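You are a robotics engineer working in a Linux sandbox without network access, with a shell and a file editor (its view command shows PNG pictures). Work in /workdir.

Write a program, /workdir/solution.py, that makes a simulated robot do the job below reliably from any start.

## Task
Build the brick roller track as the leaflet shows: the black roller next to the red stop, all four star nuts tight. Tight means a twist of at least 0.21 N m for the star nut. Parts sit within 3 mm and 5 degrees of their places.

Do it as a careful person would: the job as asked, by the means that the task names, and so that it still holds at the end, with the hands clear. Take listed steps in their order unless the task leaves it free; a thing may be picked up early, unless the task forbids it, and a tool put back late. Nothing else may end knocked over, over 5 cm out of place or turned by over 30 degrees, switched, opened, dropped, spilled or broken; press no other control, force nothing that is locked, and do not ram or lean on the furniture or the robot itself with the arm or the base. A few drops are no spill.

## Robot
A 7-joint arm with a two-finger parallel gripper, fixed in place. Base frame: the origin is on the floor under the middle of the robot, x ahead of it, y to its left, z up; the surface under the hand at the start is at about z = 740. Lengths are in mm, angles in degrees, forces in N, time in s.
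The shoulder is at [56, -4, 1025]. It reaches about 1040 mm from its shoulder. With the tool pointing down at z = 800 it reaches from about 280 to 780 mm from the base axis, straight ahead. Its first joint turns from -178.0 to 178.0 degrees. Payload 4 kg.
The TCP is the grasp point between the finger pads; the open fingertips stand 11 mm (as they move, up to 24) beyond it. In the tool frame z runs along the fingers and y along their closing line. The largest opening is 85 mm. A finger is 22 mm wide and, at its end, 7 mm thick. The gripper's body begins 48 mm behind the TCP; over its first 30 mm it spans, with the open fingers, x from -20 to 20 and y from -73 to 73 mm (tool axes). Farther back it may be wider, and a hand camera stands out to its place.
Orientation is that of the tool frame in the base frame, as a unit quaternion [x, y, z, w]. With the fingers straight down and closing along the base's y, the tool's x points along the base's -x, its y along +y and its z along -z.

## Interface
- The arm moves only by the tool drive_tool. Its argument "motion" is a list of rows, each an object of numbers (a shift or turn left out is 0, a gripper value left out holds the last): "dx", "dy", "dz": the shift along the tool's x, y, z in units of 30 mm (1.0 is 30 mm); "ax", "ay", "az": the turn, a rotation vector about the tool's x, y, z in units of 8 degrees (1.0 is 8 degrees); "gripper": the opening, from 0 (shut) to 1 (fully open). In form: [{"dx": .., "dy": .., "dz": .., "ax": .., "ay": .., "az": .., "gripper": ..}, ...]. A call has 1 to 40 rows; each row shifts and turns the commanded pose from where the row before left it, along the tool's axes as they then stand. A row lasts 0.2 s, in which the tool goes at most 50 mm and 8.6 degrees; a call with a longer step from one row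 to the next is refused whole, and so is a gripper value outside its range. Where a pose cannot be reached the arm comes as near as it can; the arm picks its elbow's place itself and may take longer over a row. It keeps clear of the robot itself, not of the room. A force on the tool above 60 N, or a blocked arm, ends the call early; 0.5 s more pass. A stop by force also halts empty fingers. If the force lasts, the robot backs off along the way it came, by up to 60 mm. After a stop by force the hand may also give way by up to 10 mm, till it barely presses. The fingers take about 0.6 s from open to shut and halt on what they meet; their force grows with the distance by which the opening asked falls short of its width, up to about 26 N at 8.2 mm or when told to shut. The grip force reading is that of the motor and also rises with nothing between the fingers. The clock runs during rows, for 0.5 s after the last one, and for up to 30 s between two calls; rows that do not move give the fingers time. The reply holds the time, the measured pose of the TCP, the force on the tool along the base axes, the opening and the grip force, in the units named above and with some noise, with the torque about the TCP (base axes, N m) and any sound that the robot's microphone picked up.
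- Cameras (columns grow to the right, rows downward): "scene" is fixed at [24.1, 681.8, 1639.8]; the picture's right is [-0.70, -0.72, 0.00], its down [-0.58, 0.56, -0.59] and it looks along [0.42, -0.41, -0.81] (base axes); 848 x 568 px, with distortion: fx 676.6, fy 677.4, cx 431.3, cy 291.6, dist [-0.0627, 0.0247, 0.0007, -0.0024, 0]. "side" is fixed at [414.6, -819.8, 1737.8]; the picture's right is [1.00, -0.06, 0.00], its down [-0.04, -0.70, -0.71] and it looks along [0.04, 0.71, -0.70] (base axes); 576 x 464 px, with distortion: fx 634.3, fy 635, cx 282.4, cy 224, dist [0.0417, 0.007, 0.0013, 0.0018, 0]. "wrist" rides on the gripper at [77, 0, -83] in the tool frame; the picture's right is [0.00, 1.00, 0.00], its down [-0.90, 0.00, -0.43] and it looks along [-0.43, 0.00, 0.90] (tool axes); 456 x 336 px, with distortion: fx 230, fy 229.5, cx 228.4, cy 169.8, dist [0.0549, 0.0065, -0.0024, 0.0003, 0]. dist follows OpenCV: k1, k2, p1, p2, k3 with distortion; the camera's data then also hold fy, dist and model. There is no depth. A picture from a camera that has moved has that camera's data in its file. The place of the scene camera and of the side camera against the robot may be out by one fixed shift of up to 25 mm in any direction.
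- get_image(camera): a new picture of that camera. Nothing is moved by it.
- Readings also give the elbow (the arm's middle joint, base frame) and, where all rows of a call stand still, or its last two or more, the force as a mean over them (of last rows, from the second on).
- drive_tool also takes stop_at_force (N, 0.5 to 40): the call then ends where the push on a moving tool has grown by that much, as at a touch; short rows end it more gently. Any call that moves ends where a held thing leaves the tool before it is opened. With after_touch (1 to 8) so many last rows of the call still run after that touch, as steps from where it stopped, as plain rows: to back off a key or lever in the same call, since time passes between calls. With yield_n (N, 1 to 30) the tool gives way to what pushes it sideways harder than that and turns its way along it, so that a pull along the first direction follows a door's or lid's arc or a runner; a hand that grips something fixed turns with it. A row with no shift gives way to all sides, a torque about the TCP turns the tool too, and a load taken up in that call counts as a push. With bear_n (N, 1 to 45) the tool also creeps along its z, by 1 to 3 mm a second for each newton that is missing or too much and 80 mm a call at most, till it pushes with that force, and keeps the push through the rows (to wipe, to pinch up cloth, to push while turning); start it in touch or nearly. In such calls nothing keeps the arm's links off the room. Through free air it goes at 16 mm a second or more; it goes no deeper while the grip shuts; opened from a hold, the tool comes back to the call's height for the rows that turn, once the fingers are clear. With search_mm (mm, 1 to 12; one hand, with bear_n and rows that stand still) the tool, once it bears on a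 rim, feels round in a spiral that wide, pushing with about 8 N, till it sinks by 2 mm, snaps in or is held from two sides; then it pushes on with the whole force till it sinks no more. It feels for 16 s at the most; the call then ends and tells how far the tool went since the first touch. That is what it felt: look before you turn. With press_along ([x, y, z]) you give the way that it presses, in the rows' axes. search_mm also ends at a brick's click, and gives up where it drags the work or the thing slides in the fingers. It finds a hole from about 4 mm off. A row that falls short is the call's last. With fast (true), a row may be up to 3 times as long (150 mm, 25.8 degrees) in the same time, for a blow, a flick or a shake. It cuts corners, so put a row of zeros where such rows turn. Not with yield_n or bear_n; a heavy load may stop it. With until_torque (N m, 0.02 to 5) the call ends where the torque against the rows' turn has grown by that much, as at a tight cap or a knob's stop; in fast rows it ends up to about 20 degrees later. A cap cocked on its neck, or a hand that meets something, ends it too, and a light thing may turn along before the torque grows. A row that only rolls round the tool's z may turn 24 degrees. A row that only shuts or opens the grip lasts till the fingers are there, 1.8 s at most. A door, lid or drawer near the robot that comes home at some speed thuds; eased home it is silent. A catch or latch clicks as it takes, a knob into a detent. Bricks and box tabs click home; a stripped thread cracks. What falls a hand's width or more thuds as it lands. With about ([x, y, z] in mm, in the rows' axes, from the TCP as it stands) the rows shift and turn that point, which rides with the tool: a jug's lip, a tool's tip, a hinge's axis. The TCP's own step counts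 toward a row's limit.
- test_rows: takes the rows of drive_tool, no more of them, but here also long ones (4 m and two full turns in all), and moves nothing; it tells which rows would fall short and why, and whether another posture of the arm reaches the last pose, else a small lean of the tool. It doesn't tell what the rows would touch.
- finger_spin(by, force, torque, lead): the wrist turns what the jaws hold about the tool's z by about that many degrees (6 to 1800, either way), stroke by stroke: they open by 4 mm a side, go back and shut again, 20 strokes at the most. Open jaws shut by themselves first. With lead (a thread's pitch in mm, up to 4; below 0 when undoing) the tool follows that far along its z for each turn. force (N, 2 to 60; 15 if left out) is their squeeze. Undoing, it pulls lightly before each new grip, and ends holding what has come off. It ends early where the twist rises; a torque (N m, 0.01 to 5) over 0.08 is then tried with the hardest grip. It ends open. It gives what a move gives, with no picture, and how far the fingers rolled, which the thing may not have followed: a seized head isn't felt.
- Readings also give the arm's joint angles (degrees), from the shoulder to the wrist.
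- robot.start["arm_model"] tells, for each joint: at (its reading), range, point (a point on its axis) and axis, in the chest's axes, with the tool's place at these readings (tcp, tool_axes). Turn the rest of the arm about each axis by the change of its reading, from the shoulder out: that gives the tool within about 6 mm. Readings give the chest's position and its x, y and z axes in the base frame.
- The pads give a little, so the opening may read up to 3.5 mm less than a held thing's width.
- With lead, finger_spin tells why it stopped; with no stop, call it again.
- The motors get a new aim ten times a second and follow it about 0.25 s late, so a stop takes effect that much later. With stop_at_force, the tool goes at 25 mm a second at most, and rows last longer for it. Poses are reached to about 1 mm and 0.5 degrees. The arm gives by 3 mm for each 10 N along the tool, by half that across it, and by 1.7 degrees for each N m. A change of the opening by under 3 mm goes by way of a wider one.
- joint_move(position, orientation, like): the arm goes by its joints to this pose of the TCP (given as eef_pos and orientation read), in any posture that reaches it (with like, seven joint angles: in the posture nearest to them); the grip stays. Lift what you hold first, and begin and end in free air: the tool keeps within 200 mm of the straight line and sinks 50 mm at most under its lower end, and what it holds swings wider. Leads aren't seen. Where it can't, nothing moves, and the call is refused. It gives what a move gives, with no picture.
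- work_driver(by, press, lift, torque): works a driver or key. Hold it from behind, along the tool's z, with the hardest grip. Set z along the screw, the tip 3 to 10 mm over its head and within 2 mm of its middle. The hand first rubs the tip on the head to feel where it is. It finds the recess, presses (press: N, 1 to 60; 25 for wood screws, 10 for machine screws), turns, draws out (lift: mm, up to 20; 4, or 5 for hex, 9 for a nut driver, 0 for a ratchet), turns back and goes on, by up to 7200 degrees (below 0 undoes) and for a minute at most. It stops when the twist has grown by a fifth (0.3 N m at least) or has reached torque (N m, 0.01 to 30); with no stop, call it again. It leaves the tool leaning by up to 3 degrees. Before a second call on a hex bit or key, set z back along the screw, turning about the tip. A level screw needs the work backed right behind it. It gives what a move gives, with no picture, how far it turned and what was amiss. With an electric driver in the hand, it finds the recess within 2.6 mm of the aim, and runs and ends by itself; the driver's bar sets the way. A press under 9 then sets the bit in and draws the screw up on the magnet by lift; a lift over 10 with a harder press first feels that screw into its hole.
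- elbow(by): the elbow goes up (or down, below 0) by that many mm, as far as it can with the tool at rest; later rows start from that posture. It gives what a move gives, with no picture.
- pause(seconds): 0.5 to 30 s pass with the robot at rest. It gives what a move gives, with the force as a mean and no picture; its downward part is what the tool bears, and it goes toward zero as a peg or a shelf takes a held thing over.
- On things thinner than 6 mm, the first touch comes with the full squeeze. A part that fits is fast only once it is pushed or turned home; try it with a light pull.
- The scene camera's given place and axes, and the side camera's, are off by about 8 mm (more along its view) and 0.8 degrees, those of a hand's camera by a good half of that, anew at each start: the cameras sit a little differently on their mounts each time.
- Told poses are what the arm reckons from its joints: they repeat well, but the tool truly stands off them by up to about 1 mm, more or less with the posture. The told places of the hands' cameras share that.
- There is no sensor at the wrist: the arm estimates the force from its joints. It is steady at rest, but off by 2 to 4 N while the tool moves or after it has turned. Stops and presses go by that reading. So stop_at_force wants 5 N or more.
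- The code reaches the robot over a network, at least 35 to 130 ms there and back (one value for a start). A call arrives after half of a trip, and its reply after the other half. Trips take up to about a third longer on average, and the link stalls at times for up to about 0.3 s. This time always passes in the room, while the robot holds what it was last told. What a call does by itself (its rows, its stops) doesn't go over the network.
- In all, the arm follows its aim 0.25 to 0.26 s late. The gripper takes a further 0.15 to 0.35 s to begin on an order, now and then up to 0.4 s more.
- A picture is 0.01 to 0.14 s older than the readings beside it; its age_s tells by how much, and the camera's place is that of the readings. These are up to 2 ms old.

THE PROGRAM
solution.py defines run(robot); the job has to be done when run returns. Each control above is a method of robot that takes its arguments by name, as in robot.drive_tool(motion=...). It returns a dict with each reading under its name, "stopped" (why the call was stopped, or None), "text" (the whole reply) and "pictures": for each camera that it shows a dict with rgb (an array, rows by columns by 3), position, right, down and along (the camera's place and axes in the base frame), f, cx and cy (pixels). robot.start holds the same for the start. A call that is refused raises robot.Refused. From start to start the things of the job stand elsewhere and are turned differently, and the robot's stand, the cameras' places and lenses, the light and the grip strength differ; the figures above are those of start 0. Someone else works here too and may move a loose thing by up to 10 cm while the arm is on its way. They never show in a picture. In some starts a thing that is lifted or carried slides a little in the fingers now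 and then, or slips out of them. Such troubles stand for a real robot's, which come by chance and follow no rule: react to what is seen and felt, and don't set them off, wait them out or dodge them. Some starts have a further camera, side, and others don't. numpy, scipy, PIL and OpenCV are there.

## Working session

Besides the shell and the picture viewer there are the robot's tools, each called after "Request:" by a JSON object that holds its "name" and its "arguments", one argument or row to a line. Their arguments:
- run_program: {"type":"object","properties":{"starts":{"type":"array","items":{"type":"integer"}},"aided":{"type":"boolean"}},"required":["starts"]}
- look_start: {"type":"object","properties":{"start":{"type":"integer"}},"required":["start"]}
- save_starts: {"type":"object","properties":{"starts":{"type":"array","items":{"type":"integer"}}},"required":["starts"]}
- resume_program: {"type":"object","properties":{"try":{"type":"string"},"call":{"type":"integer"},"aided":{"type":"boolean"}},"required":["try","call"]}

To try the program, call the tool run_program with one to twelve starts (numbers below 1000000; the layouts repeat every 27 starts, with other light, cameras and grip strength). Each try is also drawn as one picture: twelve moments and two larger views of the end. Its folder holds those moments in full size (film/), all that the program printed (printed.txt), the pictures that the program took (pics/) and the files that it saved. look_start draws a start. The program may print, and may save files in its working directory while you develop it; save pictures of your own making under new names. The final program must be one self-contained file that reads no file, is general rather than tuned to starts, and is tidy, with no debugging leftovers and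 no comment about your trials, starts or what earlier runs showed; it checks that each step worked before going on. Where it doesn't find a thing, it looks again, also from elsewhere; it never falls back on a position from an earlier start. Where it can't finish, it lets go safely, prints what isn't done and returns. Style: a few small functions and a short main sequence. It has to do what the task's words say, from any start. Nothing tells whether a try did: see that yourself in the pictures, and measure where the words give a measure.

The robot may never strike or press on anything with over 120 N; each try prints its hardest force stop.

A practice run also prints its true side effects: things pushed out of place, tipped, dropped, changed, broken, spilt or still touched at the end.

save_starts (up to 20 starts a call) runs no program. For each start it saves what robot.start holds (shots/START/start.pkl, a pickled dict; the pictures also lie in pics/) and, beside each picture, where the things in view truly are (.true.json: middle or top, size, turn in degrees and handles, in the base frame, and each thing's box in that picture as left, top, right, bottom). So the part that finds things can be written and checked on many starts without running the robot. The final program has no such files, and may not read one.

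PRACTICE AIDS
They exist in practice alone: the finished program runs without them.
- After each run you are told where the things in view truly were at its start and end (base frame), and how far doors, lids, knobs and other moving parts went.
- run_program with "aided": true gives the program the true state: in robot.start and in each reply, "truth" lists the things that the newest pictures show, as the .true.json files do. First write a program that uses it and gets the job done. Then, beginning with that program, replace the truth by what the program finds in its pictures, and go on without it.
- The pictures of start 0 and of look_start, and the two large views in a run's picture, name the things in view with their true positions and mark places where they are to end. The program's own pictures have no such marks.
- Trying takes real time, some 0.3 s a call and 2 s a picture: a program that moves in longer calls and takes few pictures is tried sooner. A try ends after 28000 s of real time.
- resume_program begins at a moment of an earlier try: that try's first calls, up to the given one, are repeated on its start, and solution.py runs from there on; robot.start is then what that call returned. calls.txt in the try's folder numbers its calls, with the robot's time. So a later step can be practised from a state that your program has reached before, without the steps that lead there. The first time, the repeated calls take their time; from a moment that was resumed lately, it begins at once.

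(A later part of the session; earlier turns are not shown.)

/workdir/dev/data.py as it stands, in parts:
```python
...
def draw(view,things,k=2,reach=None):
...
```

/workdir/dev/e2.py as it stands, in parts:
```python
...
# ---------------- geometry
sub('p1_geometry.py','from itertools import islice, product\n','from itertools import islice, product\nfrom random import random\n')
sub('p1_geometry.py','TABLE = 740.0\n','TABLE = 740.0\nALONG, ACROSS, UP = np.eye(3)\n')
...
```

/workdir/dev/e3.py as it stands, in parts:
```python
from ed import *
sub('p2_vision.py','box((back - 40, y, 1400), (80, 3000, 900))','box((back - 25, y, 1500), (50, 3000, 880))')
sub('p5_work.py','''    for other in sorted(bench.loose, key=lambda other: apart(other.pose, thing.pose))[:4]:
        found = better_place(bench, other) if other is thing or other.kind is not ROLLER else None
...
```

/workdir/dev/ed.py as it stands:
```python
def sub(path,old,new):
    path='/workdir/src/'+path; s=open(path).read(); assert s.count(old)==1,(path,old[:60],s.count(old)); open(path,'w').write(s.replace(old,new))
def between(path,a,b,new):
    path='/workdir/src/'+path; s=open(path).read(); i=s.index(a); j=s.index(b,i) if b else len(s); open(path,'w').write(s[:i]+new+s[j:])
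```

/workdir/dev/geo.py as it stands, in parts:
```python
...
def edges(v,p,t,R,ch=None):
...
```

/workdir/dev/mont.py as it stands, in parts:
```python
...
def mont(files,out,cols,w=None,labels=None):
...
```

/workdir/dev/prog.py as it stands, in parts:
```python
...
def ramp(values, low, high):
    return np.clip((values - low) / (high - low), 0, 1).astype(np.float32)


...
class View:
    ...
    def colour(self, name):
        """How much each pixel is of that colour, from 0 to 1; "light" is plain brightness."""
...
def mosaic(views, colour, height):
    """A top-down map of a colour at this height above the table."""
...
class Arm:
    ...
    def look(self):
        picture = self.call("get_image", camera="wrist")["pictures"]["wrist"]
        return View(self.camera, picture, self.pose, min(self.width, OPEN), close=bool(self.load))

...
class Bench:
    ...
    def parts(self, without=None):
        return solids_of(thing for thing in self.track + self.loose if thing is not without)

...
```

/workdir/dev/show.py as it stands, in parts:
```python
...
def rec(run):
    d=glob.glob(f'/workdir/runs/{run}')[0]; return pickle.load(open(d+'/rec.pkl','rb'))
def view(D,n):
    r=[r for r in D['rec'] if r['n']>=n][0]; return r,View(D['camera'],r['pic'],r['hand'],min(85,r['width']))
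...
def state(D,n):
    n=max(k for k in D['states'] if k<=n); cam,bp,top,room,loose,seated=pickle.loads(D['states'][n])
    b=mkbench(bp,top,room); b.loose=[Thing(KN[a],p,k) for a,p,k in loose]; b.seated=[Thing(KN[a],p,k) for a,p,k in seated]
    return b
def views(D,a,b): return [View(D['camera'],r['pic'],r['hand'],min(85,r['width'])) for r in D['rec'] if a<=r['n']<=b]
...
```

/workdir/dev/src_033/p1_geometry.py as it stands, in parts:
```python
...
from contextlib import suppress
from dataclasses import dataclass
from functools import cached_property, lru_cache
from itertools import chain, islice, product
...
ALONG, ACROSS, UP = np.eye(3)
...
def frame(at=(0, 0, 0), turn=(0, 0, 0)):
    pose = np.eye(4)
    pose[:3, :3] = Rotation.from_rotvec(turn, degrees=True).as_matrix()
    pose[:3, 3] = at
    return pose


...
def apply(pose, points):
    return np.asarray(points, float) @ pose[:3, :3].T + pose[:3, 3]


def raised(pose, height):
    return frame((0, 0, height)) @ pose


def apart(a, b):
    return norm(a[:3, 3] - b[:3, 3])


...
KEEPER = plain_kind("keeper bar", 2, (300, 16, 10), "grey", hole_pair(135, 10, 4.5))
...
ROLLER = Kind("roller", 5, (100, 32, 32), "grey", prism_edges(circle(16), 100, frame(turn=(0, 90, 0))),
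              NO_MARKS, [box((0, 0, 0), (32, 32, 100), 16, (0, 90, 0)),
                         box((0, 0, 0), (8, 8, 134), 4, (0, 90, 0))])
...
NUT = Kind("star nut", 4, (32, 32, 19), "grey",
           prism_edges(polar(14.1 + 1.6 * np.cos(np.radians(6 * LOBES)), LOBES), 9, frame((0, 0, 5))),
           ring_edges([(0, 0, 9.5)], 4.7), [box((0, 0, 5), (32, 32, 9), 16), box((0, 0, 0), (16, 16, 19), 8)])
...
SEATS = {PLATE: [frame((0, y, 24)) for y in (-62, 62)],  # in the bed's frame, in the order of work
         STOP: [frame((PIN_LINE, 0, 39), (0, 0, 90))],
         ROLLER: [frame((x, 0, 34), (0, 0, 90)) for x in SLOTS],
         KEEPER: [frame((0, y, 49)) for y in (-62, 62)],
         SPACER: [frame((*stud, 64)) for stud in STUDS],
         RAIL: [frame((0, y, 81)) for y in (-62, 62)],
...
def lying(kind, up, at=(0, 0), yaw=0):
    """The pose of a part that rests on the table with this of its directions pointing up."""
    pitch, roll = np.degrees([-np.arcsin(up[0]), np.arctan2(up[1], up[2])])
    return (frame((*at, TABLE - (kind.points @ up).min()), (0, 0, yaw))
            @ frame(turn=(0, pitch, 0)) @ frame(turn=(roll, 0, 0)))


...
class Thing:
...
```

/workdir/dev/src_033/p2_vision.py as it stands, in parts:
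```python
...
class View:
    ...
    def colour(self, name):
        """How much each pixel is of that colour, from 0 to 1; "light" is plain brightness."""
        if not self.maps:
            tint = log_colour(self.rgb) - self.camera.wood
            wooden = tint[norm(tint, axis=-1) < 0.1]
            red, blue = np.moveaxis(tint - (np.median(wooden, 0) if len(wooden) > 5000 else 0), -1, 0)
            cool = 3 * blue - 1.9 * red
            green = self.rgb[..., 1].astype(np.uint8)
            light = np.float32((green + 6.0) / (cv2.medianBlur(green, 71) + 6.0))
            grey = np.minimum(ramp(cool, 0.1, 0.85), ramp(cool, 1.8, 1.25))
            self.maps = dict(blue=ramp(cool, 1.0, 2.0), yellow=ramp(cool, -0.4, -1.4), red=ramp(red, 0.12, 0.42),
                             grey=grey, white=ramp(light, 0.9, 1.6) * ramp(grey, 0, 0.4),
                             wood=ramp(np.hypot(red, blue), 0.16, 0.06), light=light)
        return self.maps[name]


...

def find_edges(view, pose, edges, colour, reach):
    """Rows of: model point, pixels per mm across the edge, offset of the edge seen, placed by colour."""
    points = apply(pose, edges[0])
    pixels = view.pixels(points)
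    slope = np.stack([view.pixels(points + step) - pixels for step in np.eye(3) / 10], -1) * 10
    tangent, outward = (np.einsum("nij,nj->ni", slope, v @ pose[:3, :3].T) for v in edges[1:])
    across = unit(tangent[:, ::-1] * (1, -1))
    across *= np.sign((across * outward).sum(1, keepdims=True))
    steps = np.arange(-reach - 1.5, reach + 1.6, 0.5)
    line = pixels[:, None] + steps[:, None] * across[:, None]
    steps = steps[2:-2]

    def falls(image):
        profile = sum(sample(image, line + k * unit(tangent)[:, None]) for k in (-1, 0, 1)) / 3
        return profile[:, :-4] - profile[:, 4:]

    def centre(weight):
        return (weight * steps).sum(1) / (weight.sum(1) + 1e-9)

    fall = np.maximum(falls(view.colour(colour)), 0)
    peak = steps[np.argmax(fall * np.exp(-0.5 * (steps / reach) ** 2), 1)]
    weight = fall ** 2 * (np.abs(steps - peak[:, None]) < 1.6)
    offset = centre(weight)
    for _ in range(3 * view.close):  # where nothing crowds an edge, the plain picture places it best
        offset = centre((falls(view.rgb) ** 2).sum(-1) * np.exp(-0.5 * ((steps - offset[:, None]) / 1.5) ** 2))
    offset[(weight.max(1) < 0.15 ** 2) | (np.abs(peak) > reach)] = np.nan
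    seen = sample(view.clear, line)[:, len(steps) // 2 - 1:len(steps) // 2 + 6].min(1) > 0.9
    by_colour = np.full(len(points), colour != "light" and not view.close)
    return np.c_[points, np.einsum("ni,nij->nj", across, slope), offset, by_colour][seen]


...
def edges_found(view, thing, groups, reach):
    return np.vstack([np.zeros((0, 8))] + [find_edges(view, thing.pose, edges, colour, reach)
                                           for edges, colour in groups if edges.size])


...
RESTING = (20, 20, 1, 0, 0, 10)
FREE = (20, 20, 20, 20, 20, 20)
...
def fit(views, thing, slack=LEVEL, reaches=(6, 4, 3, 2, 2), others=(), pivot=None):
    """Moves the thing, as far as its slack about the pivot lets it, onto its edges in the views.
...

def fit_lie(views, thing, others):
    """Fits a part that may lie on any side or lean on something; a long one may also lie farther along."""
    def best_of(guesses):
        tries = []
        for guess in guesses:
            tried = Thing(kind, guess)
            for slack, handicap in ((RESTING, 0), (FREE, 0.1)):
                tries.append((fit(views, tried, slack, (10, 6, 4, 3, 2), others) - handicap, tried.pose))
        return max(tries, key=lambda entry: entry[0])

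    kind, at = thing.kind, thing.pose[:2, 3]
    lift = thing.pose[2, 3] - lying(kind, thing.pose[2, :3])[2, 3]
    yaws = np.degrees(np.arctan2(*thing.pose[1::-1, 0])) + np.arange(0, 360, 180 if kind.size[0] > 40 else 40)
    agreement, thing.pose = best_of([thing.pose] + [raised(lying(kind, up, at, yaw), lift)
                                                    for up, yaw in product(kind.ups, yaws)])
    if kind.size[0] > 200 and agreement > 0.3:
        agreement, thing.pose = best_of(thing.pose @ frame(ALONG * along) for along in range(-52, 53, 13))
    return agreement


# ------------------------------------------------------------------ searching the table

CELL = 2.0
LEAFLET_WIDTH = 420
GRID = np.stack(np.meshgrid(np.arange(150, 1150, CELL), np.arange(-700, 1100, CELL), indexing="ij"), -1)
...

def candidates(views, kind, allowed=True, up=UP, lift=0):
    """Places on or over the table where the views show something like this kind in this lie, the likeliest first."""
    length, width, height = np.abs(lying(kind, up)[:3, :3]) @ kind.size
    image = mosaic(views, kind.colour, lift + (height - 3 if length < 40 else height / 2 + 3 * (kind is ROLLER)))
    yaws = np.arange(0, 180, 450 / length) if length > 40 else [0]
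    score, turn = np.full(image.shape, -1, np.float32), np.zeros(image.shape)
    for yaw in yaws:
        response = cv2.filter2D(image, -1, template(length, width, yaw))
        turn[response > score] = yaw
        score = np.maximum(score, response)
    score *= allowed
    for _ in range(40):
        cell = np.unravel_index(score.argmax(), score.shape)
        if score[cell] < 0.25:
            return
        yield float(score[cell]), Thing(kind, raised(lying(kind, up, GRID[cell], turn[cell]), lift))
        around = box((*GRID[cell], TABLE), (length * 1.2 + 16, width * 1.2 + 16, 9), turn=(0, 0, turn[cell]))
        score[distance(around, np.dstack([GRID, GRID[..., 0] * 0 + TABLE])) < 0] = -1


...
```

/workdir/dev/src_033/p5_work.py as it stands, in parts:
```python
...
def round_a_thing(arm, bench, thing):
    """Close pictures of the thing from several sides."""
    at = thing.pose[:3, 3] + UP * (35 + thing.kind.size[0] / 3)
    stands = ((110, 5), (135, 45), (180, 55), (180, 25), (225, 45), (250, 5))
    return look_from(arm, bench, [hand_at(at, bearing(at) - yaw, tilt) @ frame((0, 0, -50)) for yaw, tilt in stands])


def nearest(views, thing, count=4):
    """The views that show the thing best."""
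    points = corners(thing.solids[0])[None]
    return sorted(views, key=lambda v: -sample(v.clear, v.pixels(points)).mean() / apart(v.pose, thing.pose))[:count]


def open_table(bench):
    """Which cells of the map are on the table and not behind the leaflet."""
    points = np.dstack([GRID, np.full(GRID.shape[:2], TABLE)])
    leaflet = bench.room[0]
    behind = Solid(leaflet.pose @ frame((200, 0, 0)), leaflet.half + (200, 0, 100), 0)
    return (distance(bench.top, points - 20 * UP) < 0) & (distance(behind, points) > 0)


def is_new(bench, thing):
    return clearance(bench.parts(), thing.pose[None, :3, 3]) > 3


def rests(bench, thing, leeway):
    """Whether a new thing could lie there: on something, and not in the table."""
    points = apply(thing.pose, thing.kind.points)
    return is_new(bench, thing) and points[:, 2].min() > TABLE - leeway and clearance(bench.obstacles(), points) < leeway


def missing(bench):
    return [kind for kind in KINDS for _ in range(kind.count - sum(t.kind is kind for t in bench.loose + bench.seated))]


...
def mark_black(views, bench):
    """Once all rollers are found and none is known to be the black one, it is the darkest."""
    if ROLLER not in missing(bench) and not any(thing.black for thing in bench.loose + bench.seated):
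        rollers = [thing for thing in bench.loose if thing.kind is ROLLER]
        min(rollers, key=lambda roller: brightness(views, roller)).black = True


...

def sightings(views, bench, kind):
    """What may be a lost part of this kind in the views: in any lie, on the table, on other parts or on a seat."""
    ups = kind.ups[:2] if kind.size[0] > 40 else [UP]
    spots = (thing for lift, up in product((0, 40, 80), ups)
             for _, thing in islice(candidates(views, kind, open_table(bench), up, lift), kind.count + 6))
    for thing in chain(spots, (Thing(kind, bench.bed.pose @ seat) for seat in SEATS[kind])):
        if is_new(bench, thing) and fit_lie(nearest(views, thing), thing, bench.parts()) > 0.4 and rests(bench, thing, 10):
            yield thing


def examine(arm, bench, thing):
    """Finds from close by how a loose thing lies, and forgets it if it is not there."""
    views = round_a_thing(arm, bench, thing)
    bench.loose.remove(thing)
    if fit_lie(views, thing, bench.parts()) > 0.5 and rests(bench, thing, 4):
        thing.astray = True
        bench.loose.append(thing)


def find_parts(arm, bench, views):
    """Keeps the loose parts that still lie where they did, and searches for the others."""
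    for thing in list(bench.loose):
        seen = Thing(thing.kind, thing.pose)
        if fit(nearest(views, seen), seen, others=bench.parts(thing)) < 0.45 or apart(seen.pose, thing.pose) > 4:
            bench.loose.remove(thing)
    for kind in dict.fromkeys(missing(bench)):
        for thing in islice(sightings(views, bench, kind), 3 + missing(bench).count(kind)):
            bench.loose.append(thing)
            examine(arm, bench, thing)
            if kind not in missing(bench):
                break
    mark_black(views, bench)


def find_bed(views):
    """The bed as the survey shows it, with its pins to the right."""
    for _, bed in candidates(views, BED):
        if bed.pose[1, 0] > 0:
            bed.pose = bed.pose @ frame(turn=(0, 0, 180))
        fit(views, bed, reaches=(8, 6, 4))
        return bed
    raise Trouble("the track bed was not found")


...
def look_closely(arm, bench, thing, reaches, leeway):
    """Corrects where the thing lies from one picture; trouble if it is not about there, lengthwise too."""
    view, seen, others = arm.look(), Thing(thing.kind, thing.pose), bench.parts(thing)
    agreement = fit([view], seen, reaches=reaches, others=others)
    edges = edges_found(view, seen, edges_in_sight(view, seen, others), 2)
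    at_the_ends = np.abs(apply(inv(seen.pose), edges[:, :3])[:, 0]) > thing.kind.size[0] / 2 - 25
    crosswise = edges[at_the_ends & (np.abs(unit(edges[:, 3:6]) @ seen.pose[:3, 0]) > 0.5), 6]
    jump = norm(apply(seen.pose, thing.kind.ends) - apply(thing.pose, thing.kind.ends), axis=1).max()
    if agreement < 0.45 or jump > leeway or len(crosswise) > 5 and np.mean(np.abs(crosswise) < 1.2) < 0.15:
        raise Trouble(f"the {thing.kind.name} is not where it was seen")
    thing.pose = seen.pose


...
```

View /workdir/dev/b.png

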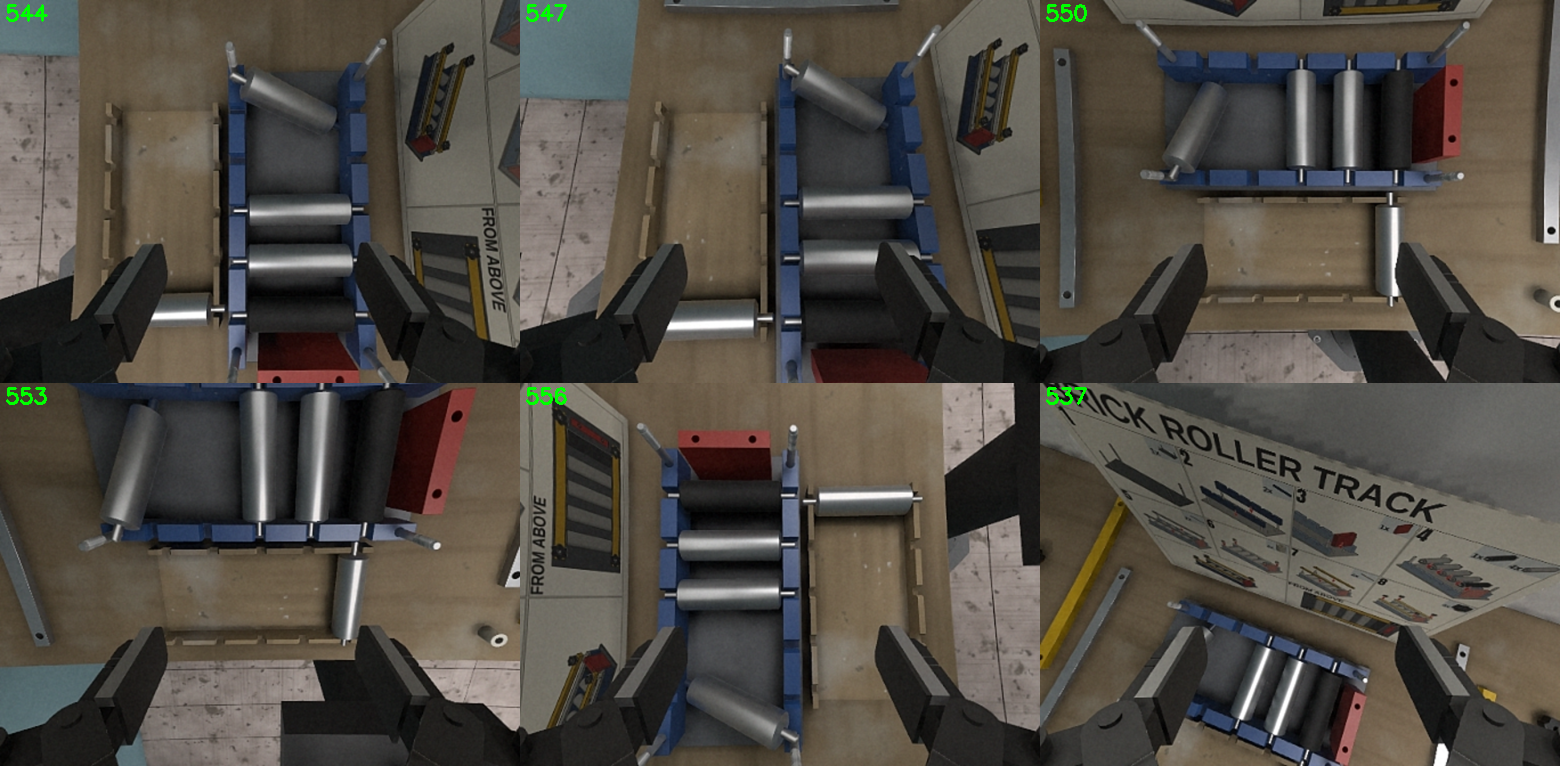

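View /workdir/dev/a.png

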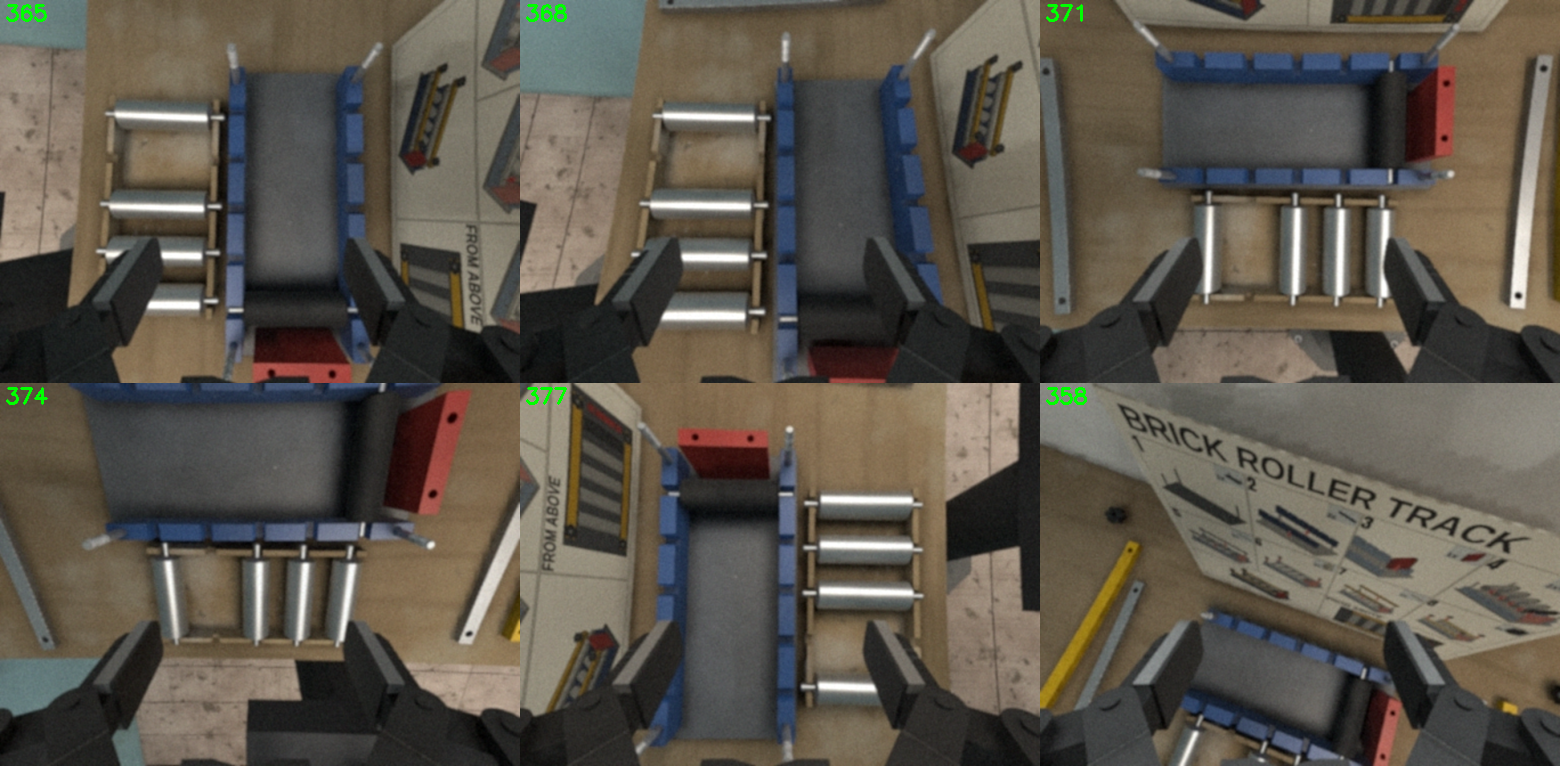

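```bash
cd /workdir/dev; cat data.py | head -40; cat mont.py; cat > /tmp/a.py <<'E'
from show import *
ims=[]
for run,a,b in(('033_start25',525,556),('033_start21',346,377),('033_start22',528,561),('033_start24',505,540)):
    D=rec(run); V=views(D,a,b); print(len(V))
    for v in V:
        v.colour('grey'); g=v.maps['grey']; L=np.log(v.maps['light'])
        v.maps['pale']=ramp(L,-0.1,0.5)*ramp(g,0,0.4); v.maps['dark']=ramp(L,-0.1,-0.8)*ramp(g,0,0.4)
    for c,h in(('grey',40),('pale',40),('dark',40),('pale',80)):
        m=mosaic(V,c,h)[100:300,280:580]; ims.append(cv2.cvtColor((m*255).astype(np.uint8),cv2.COLOR_GRAY2BGR))
mont(ims,'a.png',4,400)
E
PYTHONPATH=. python3 /tmp/a.py
```

```text
from prog import *
import pickle,prog
np.set_printoptions(precision=2,suppress=True,linewidth=200)
def load(s,f=None):
    L=pickle.load(open(f or f'/workdir/data/survey{s}.pkl','rb'))
    cam=Camera(dict(L[0]['read'],pictures={'wrist':L[0]['pic']}))
    V={}
    for l in L:
        if l.get('cam')=='wrist': V.setdefault(l['tag'],[]).append(View(cam,l['pic'],tool_pose(l['read']),l['read']['width']))
    cam.learn_wood(V['survey'])
    tr=[l for l in L if l.get('tag')=='scene']
    tr=tr[0]['truth'] if tr else None; tr=tr['things'] if isinstance(tr,dict) else tr
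    return cam,V,tr
def draw(view,things,k=2,reach=None):
    im=cv2.resize(np.uint8(view.rgb[:,:,::-1]),None,fx=k,fy=k,interpolation=cv2.INTER_CUBIC)
    def dot(u,c): cv2.circle(im,tuple(np.round(((u+.5)*k-.5)*8).astype(int).tolist()),5,c,-1,cv2.LINE_AA,3)
    for t in things:
      for g,c in edges_in_sight(view,t,solids_of(x for x in things if apart(x.pose,t.pose)>5)):
        if not g.size: continue
        e=find_edges(view,t.pose,g,c,reach or 2)
        for u,o in zip(view.pixels(e[:,:3]),e[:,6]): dot(u,(0,255,0) if abs(o)<1 else (0,0,255))
    return im
def yaw(p): return np.degrees(np.arctan2(p[1,0],p[0,0]))
NAMES={'slotted side plate':PLATE,'keeper bar':KEEPER,'guide rail':RAIL,'steel roller':ROLLER,'brake roller':ROLLER,'end stop':STOP,'spacer':SPACER,'track bed':BED}
import cv2,numpy as np,sys,glob,os
def mont(files,out,cols,w=None,labels=None):
    ims=[cv2.imread(f) if isinstance(f,str) else f for f in files]
    w=w or ims[0].shape[1]
    h=int(ims[0].shape[0]*w/ims[0].shape[1])
    o=[]
    for i,im in enumerate(ims):
        im=cv2.resize(im,(w,h),interpolation=cv2.INTER_AREA if im.shape[1]>w else cv2.INTER_CUBIC)
        if labels: cv2.putText(im,str(labels[i]),(5,20),0,0.7,(0,255,0),2)
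        o.append(im)
    while len(o)%cols:o.append(np.zeros_like(o[0]))
    cv2.imwrite(out,np.vstack([np.hstack(o[i:i+cols]) for i in range(0,len(o),cols)]))Traceback (most recent call last):
  File "/tmp/a.py", line 1, in <module>
    from show import *
  File "/workdir/dev/show.py", line 2, in <module>
    from data import *
  File "/workdir/dev/data.py", line 1, in <module>
    from prog import *
  File "/workdir/dev/prog.py", line 13, in <module>
    import cv2
ModuleNotFoundError: No module named 'cv2'
```

View /workdir/dev/a.png

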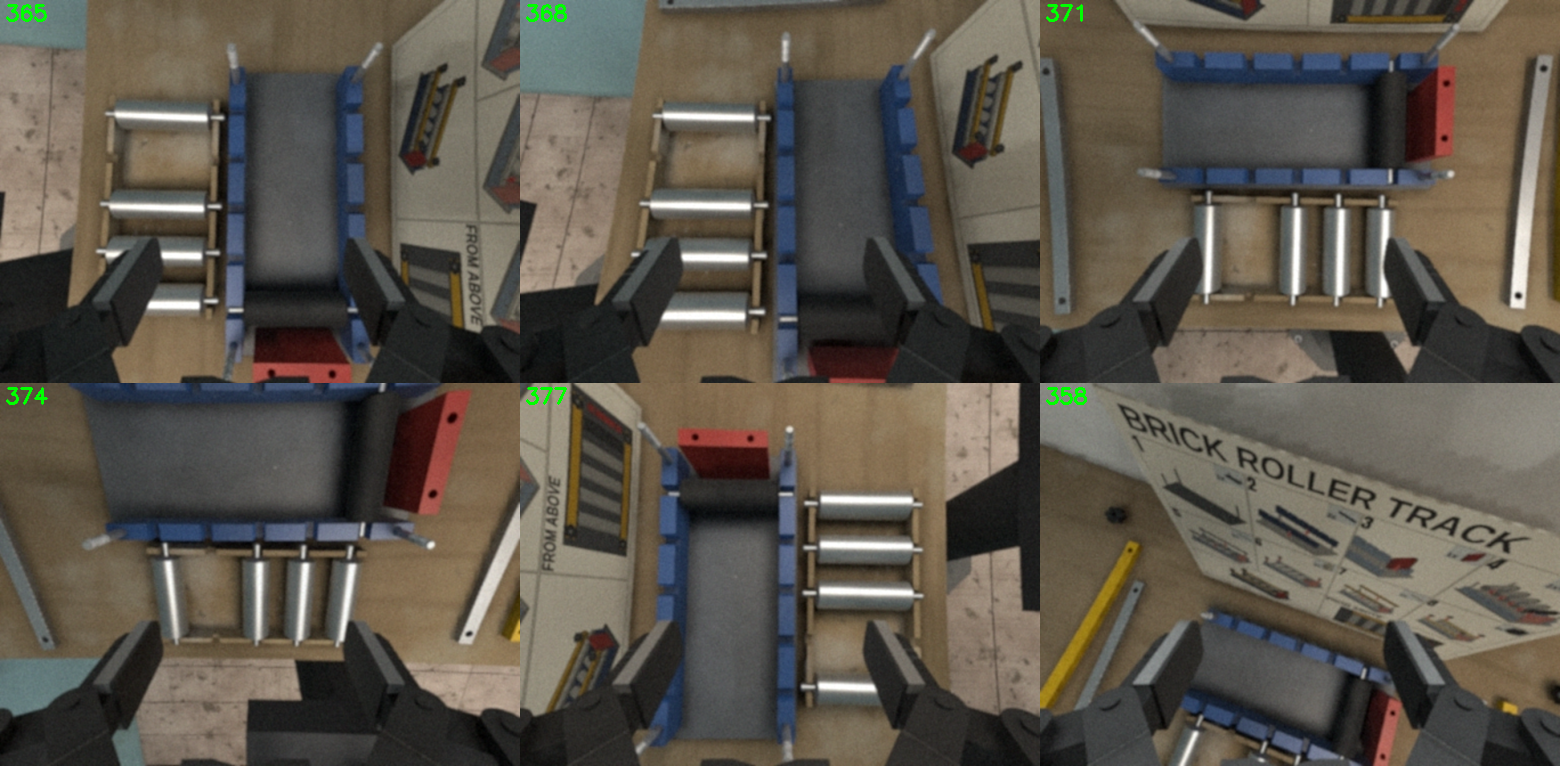

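```bash
cd /workdir/dev; cp /tmp/a.py t1.py; python3 t1.py
```

```text
14
14
13
13
```

View /workdir/dev/a.png

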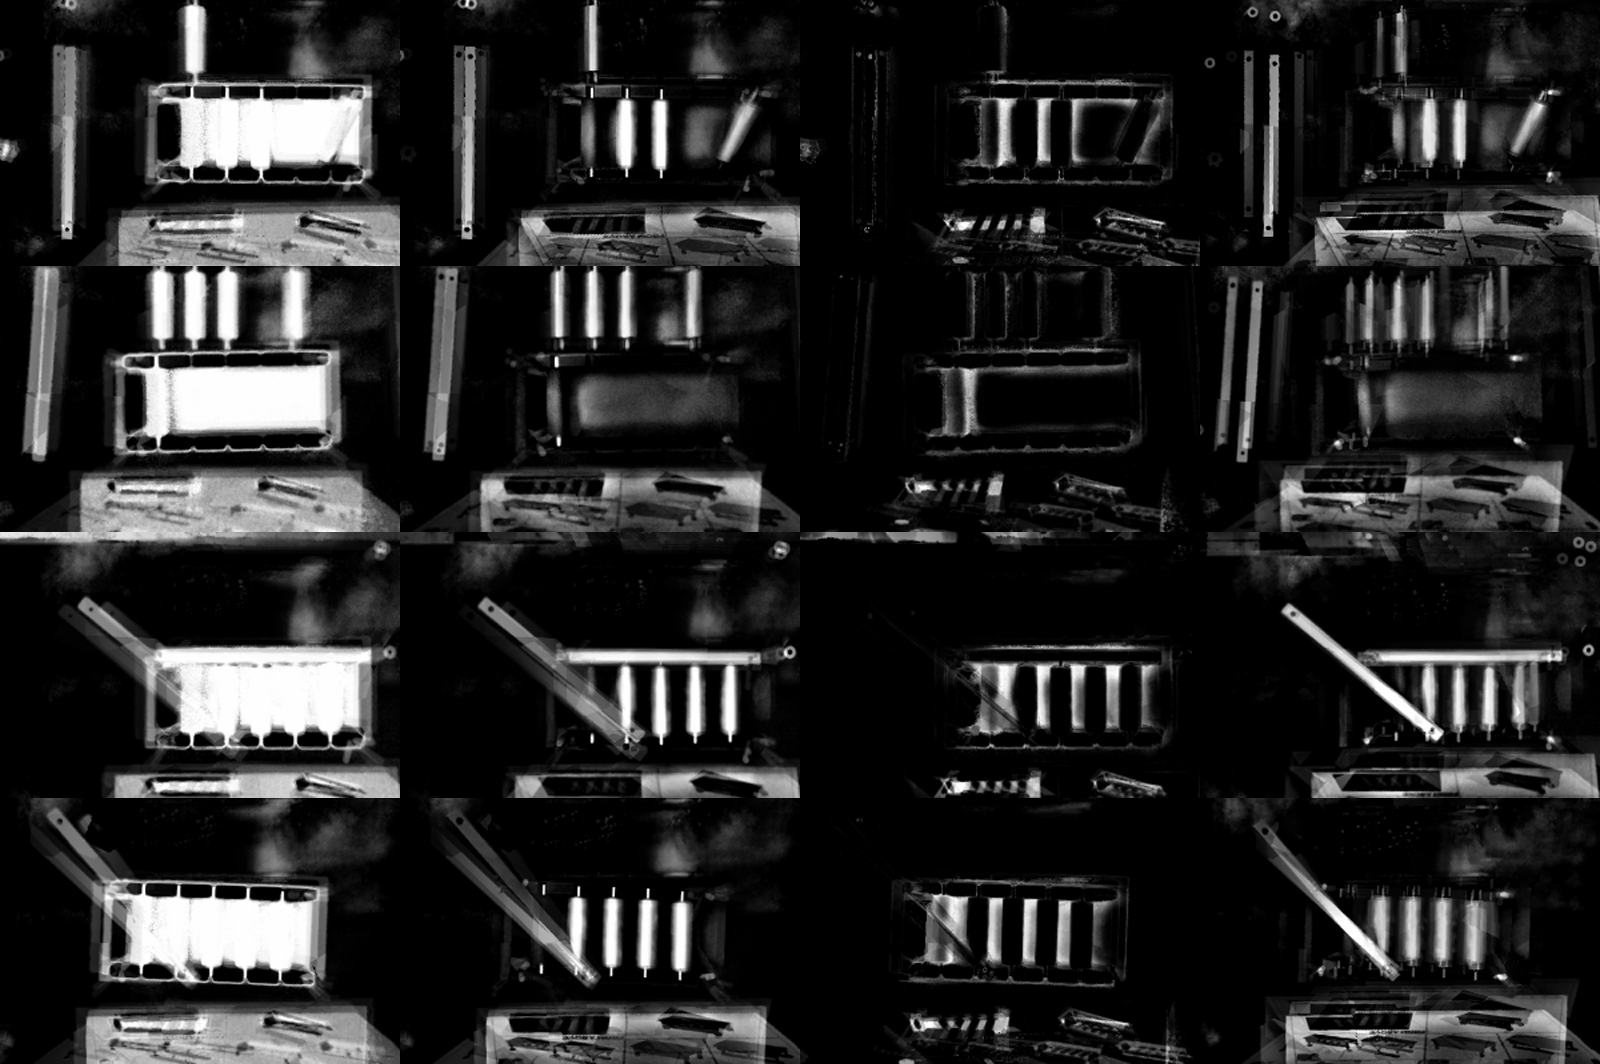

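```bash
cd /workdir/dev; cat ed.py; cat > e.py <<'E'
from ed import *
sub('p2_vision.py','''            light = np.float32((green + 6.0) / (cv2.medianBlur(green, 71) + 6.0))
            grey = np.minimum(ramp(cool, 0.1, 0.85), ramp(cool, 1.8, 1.25))
            self.maps = dict(blue=ramp(cool, 1.0, 2.0), yellow=ramp(cool, -0.4, -1.4), red=ramp(red, 0.12, 0.42),
                             grey=grey, white=ramp(light, 0.9, 1.6) * ramp(grey, 0, 0.4),
                             wood=ramp(np.hypot(red, blue), 0.16, 0.06), light=light)
''','''            light = np.float32((green + 6.0) / (cv2.medianBlur(green, 71) + 6.0))
            grey = np.minimum(ramp(cool, 0.1, 0.85), ramp(cool, 1.8, 1.25))
            greyish, wood = ramp(grey, 0, 0.4), ramp(np.hypot(red, blue), 0.16, 0.06)
            self.maps = dict(blue=ramp(cool, 1.0, 2.0), yellow=ramp(cool, -0.4, -1.4), red=ramp(red, 0.12, 0.42),
                             grey=grey, white=ramp(light, 0.9, 1.6) * greyish, wood=wood, light=light,
                             black=ramp(green / np.average(green, weights=wood + 1e-4), 0.8, 0.45) * greyish)
''')
E
python3 e.py; sh build.sh; cat > t1.py <<'E'
from show import *
ims=[]
for run,a,b in(('033_start25',525,556),('033_start21',346,377),('033_start22',528,561),('033_start20',725,760)):
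    D=rec(run); V=views(D,a,b); print(len(V))
    for c,h in(('white',40),('black',40),('black',10)):
        m=mosaic(V,c,h)[100:300,280:680]; ims.append(cv2.cvtColor((m*255).astype(np.uint8),cv2.COLOR_GRAY2BGR))
mont(ims,'a.png',3,520)
E
python3 t1.py
```

```text
def sub(path,old,new):
    path='/workdir/src/'+path; s=open(path).read(); assert s.count(old)==1,(path,old[:60],s.count(old)); open(path,'w').write(s.replace(old,new))
def between(path,a,b,new):
    path='/workdir/src/'+path; s=open(path).read(); i=s.index(a); j=s.index(b,i) if b else len(s); open(path,'w').write(s[:i]+new+s[j:])
14
14
13
12
```

View /workdir/dev/a.png

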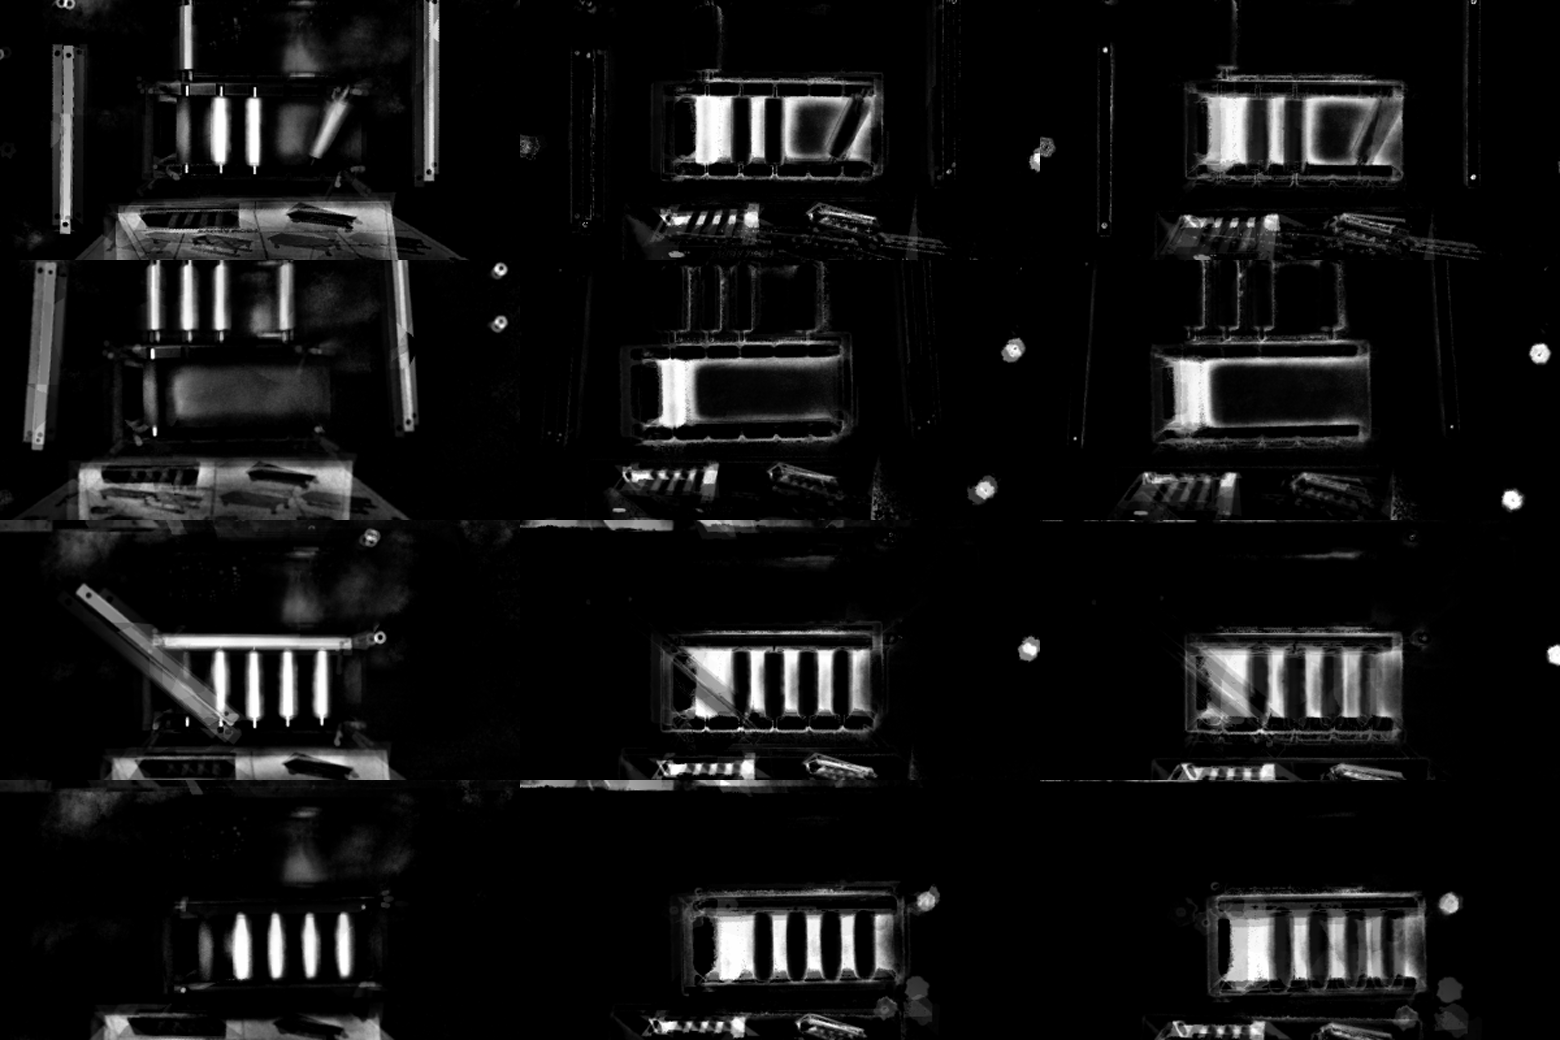

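```bash
cd /workdir/dev; cat > e.py <<'E'
from ed import *
# contrast edges for things that are astray
sub('p2_vision.py','''def find_edges(view, pose, edges, colour, reach):
    """Rows of: model point, pixels per mm across the edge, offset of the edge seen, placed by colour."""
    points = apply(pose, edges[0])
''','''def find_edges(view, thing, edges, colour, reach):
    """Rows of: model point, pixels per mm across the edge, offset of the edge seen, placed by colour."""
    pose = thing.pose
    points = apply(pose, edges[0])
''')
sub('p2_vision.py','''    fall = np.maximum(falls(view.colour(colour)), 0)
''','''    fall = np.maximum(falls(view.colour(colour)), 0)
    if thing.astray and colour == "grey":  # it may lie on other grey parts
        fall += np.minimum(np.abs(falls(view.colour("log"))), 0.4)
''')
sub('p2_vision.py','find_edges(view, thing.pose, edges, colour, reach)\n','find_edges(view, thing, edges, colour, reach)\n')
sub('p2_vision.py','wood=wood, light=light,','wood=wood, light=light, log=np.log(self.rgb[..., 1] + 6),')
between('p2_vision.py','def fit_lie(','# ------------------------------------------------------------------ searching','''def fit_lie(views, thing, others):
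    """Fits a part that may lie on any side or lean on something; a long one may also lie farther along."""
    def best_of(guesses):
        tries = []
        for guess in guesses:
            tried = replace(thing, pose=guess)
            for slack, handicap in ((RESTING, 0), (FREE, 0.1)):
                tries.append((fit(views, tried, slack, (10, 6, 4, 3, 2), others) - handicap, tried.pose))
        return max(tries, key=lambda entry: entry[0])

    kind, at = thing.kind, thing.pose[:2, 3]
    lift = thing.pose[2, 3] - lying(kind, thing.pose[2, :3])[2, 3]
    yaws = np.degrees(np.arctan2(*thing.pose[1::-1, 0])) + np.arange(0, 360, 180 if kind.size[0] > 40 else 40)
    pitches = (0, 20) if kind is ROLLER else (0,)
    agreement, thing.pose = best_of([thing.pose] + [raised(lying(kind, up, at, yaw), lift) @ frame(turn=(0, pitch, 0))
                                                    for up, yaw, pitch in product(kind.ups, yaws, pitches)])
    if kind.size[0] > 200 and agreement > 0.3:
        agreement, thing.pose = best_of(thing.pose @ frame(ALONG * along) for along in range(-52, 53, 13))
    if kind is ROLLER:
        thing.pose = thing.pose @ frame(turn=(-np.degrees(np.arctan2(*thing.pose[2, 1:3])), 0, 0))
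    return agreement


''')
sub('p1_geometry.py','import dataclass\n','import dataclass, replace\n')
sub('p2_vision.py','''def candidates(views, kind, allowed=True, up=UP, lift=0):''','''def candidates(views, kind, allowed=True, up=UP, lift=0, colour=None):''')
sub('p2_vision.py','image = mosaic(views, kind.colour, lift','image = mosaic(views, colour or kind.colour, lift')
between('p5_work.py','def sightings(','def find_bed(','''def sightings(views, bench, kind):
    """What may be a lost part of this kind, the likeliest first: in any lie, on the table or on other parts."""
    ups = kind.ups[:2] if kind.size[0] > 40 else [UP]
    colours = {KEEPER: ("grey", "white"), ROLLER: ("grey", "white", "black"), NUT: ("grey", "black")}.get(kind, [None])
    spots = (thing for colour, lift, up in product(colours, (0, 25, 50, 80), ups)
             for _, thing in islice(candidates(views, kind, open_table(bench), up, lift, colour), kind.count + 3))
    found = []
    for thing in chain(spots, (Thing(kind, bench.bed.pose @ seat) for seat in SEATS[kind])):
        thing.astray = True
        if is_new(bench, thing):
            agreement = fit_lie(nearest(views, thing), thing, bench.parts())
            if agreement > 0.4 and rests(bench, thing, 10):
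                found.append((agreement, thing))
    tried = []
    for _, thing in sorted(found, key=lambda entry: -entry[0]):
        if is_new(bench, thing) and all(apart(thing.pose, pose) > 20 for pose in tried):
            tried.append(thing.pose)
            yield thing


def examine(arm, bench, thing):
    """Finds from close by how a loose thing lies, and forgets it if it is not there."""
    views = round_a_thing(arm, bench, thing)
    bench.loose.remove(thing)
    thing.astray = True
    if views and fit_lie(views, thing, bench.parts()) > 0.5 and rests(bench, thing, 4):
        bench.loose.append(thing)


def find_parts(arm, bench, views):
    """Keeps the loose parts that still lie where they did, and searches for the others."""
    for thing in list(bench.loose):
        seen = replace(thing)
        if fit(nearest(views, seen), seen, others=bench.parts(thing)) < 0.45 or apart(seen.pose, thing.pose) > 4:
            bench.loose.remove(thing)
    for kind in dict.fromkeys(missing(bench)):
        for thing in islice(sightings(views, bench, kind), 3 + missing(bench).count(kind)):
            bench.loose.append(thing)
            examine(arm, bench, thing)
            if kind not in missing(bench):
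                break
    mark_black(views, bench)


''')
sub('p5_work.py','view, seen, others = arm.look(), Thing(thing.kind, thing.pose), bench.parts(thing)','view, seen, others = arm.look(), replace(thing), bench.parts(thing)')
E
python3 e.py; sh build.sh; sed -i 's/e=find_edges(view,t.pose,g,c/e=find_edges(view,t,g,c/' data.py; cat > t2.py <<'E'
from show import *
import time,prog
cases=[('033_start25',525,556,ROLLER,(405,354),(544,362,783)),('033_start21',346,377,ROLLER,(405,253),(553,96,778)),('033_start22',528,561,KEEPER,(606,-28),(560,103,823)),('033_start24',505,540,KEEPER,(517,-74),(510,50,822))]
fl=prog.fit_lie; Q={}
def f(v,t,o): q=fl(v,t,o); Q[id(t)]=q; t.q=q; return q
prog.fit_lie=f
ims=[]
for run,a,b,kind,at,tr in cases:
    D=rec(run); V=views(D,a,b); B=state(D,a)
    if run[-2:]=='25': 
        lost=[t for t in B.loose if t.kind is kind and t.pose[1,3]>200][0]
    else: lost=min((t for t in B.loose if t.kind is kind),key=lambda t:norm(t.pose[:2,3]-at))
    B.loose.remove(lost); t0=time.time()
    S=list(sightings(V,B,kind)); print(run,'%.1fs'%(time.time()-t0))
    for t in S: print('   q%.2f'%t.q,t.pose[:3,3].round(),'axis',t.pose[:3,0],'up',t.pose[2,:3],'err',(t.pose[:3,3]-tr).round(1))
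    if S: ims+=[draw(v,S[:1]) for v in nearest(V,S[0],3)]
mont(ims,'a.png',3,520)
E
python3 t2.py
```

```text
033_start25 37.3s
   q0.76 [548. 175. 781.] axis [1.   0.01 0.  ] up [0. 0. 1.] err [   4.2 -186.6   -1.9]
   q0.74 [545. 231. 780.] axis [ 0.94 -0.01 -0.34] up [-0.34  0.    0.94] err [   0.6 -131.2   -2.9]
   q0.71 [544. 227. 756.] axis [ 1.   -0.01  0.  ] up [0. 0. 1.] err [   0.4 -135.3  -27.5]
   q0.71 [545. 167. 756.] axis [ 1.   -0.03  0.  ] up [0. 0. 1.] err [   0.5 -194.5  -27.3]
   q0.69 [677. 877. 756.] axis [1. 0. 0.] up [0. 0. 1.] err [132.8 515.2 -27.5]
   q0.69 [543. 362. 784.] axis [ 0.87 -0.24 -0.44] up [-0.44  0.    0.9 ] err [-0.5 -0.4  1.1]
   q0.68 [550. 227. 806.] axis [ 0.94 -0.04 -0.34] up [-0.34  0.    0.94] err [   5.9 -134.8   23. ]
   q0.60 [429. 157. 799.] axis [1.   0.01 0.01] up [ 0.01 -0.    1.  ] err [-115.3 -204.6   15.6]
   q0.53 [545. 165. 808.] axis [0.99 0.05 0.16] up [0.16 0.   0.99] err [   1.2 -197.4   24.6]
   q0.49 [ 304. -105.  781.] axis [-0.19 -0.92 -0.34] up [-0.34  0.    0.94] err [-239.9 -467.    -2.3]
   q0.42 [554. 392. 757.] axis [-1.    0.03 -0.03] up [-0.03  0.    1.  ] err [ 10.1  29.7 -26. ]
   q0.40 [809. 774. 751.] axis [ 0.05 -1.   -0.06] up [-0.06  0.    1.  ] err [264.9 412.1 -31.8]
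033_start21 37.9s
   q0.75 [552.  96. 780.] axis [1.   0.02 0.  ] up [0. 0. 1.] err [-0.9  0.5  2.4]
   q0.70 [552. 105. 805.] axis [1.   0.01 0.  ] up [0. 0. 1.] err [-1.3  9.2 27.1]
   q0.63 [418. 112. 802.] axis [ 0.9  -0.12 -0.41] up [-0.41 -0.    0.91] err [-135.4   15.9   24.4]
   q0.59 [395. -73. 759.] axis [-1.    0.06  0.  ] up [0. 0. 1.] err [-157.9 -168.7  -19.1]
   q0.55 [430. 201. 804.] axis [-1.   -0.01 -0.01] up [-0.01 -0.    1.  ] err [-122.6  104.6   25.7]
   q0.49 [ 298. -105.  781.] axis [-0.18 -0.92 -0.34] up [-0.34  0.    0.94] err [-255.3 -201.1    2.7]
   q0.49 [723. 827. 755.] axis [ 1.   -0.01  0.  ] up [0. 0. 1.] err [170.4 731.2 -22.6]
   q0.47 [417. -75. 758.] axis [-1.    0.06  0.  ] up [0. 0. 1.] err [-136.1 -171.4  -20.1]
   q0.47 [669.  56. 807.] axis [-0.  1.  0.] up [0. 0. 1.] err [116.5 -39.9  28.9]
   q0.43 [805. 782. 804.] axis [-0.93  0.27 -0.27] up [-0.27 -0.    0.96] err [252.3 685.8  25.7]
   q0.42 [303.  23. 787.] axis [-0.3   0.73 -0.62] up [-0.62  0.    0.78] err [-249.8  -73.4    9. ]
033_start22 80.2s
   q0.87 [560. 103. 823.] axis [0.64 0.77 0.  ] up [0. 0. 1.] err [-0.3  0.1  0.3]
   q0.82 [519. 867. 744.] axis [ 1.    0.01 -0.  ] up [-0.   -0.82  0.57] err [-41.  763.9 -79.3]
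   q0.80 [454. 867. 743.] axis [ 1.    0.   -0.01] up [-0.01 -0.81  0.59] err [-105.8  763.5  -79.7]
   q0.79 [605. 868. 744.] axis [ 1.    0.01 -0.01] up [-0.01 -0.81  0.59] err [ 44.6 764.7 -79.4]
   q0.58 [ 845. -216.  743.] axis [-0.01  1.    0.02] up [0.02 1.   0.  ] err [ 285.3 -319.2  -79.8]
   q0.55 [ 691. -366.  749.] axis [1.   0.   0.01] up [ 0.01 -0.7  -0.71] err [ 131.  -468.7  -73.9]
   q0.52 [723. 261. 746.] axis [-0.  1.  0.] up [0.   0.87 0.49] err [163.5 157.5 -76.6]
   q0.52 [716. 298. 761.] axis [-0.01  1.    0.  ] up [0.   0.99 0.11] err [156.5 194.6 -62. ]
   q0.49 [630. 189. 824.] axis [0.64 0.77 0.  ] up [0. 0. 1.] err [70.1 85.8  0.7]
033_start24 86.8s
   q0.93 [506.  48. 827.] axis [ 0.73  0.66 -0.18] up [-0.18  0.98  0.12] err [-4.4 -2.1  5. ]
   q0.65 [497.  43. 809.] axis [ 0.73  0.66 -0.17] up [-0.17  0.69  0.7 ] err [-12.6  -7.  -13.3]
   q0.60 [677. 254. 751.] axis [ 0.    1.   -0.01] up [-0.01  0.65  0.76] err [166.6 204.1 -71. ]
   q0.51 [648. 177. 811.] axis [ 1.   -0.01 -0.03] up [-0.03  0.99 -0.14] err [137.7 126.8 -10.6]
   q0.45 [623. 226. 806.] axis [ 0.96 -0.1   0.25] up [ 0.25  0.69 -0.68] err [113.3 176.4 -16.2]
```

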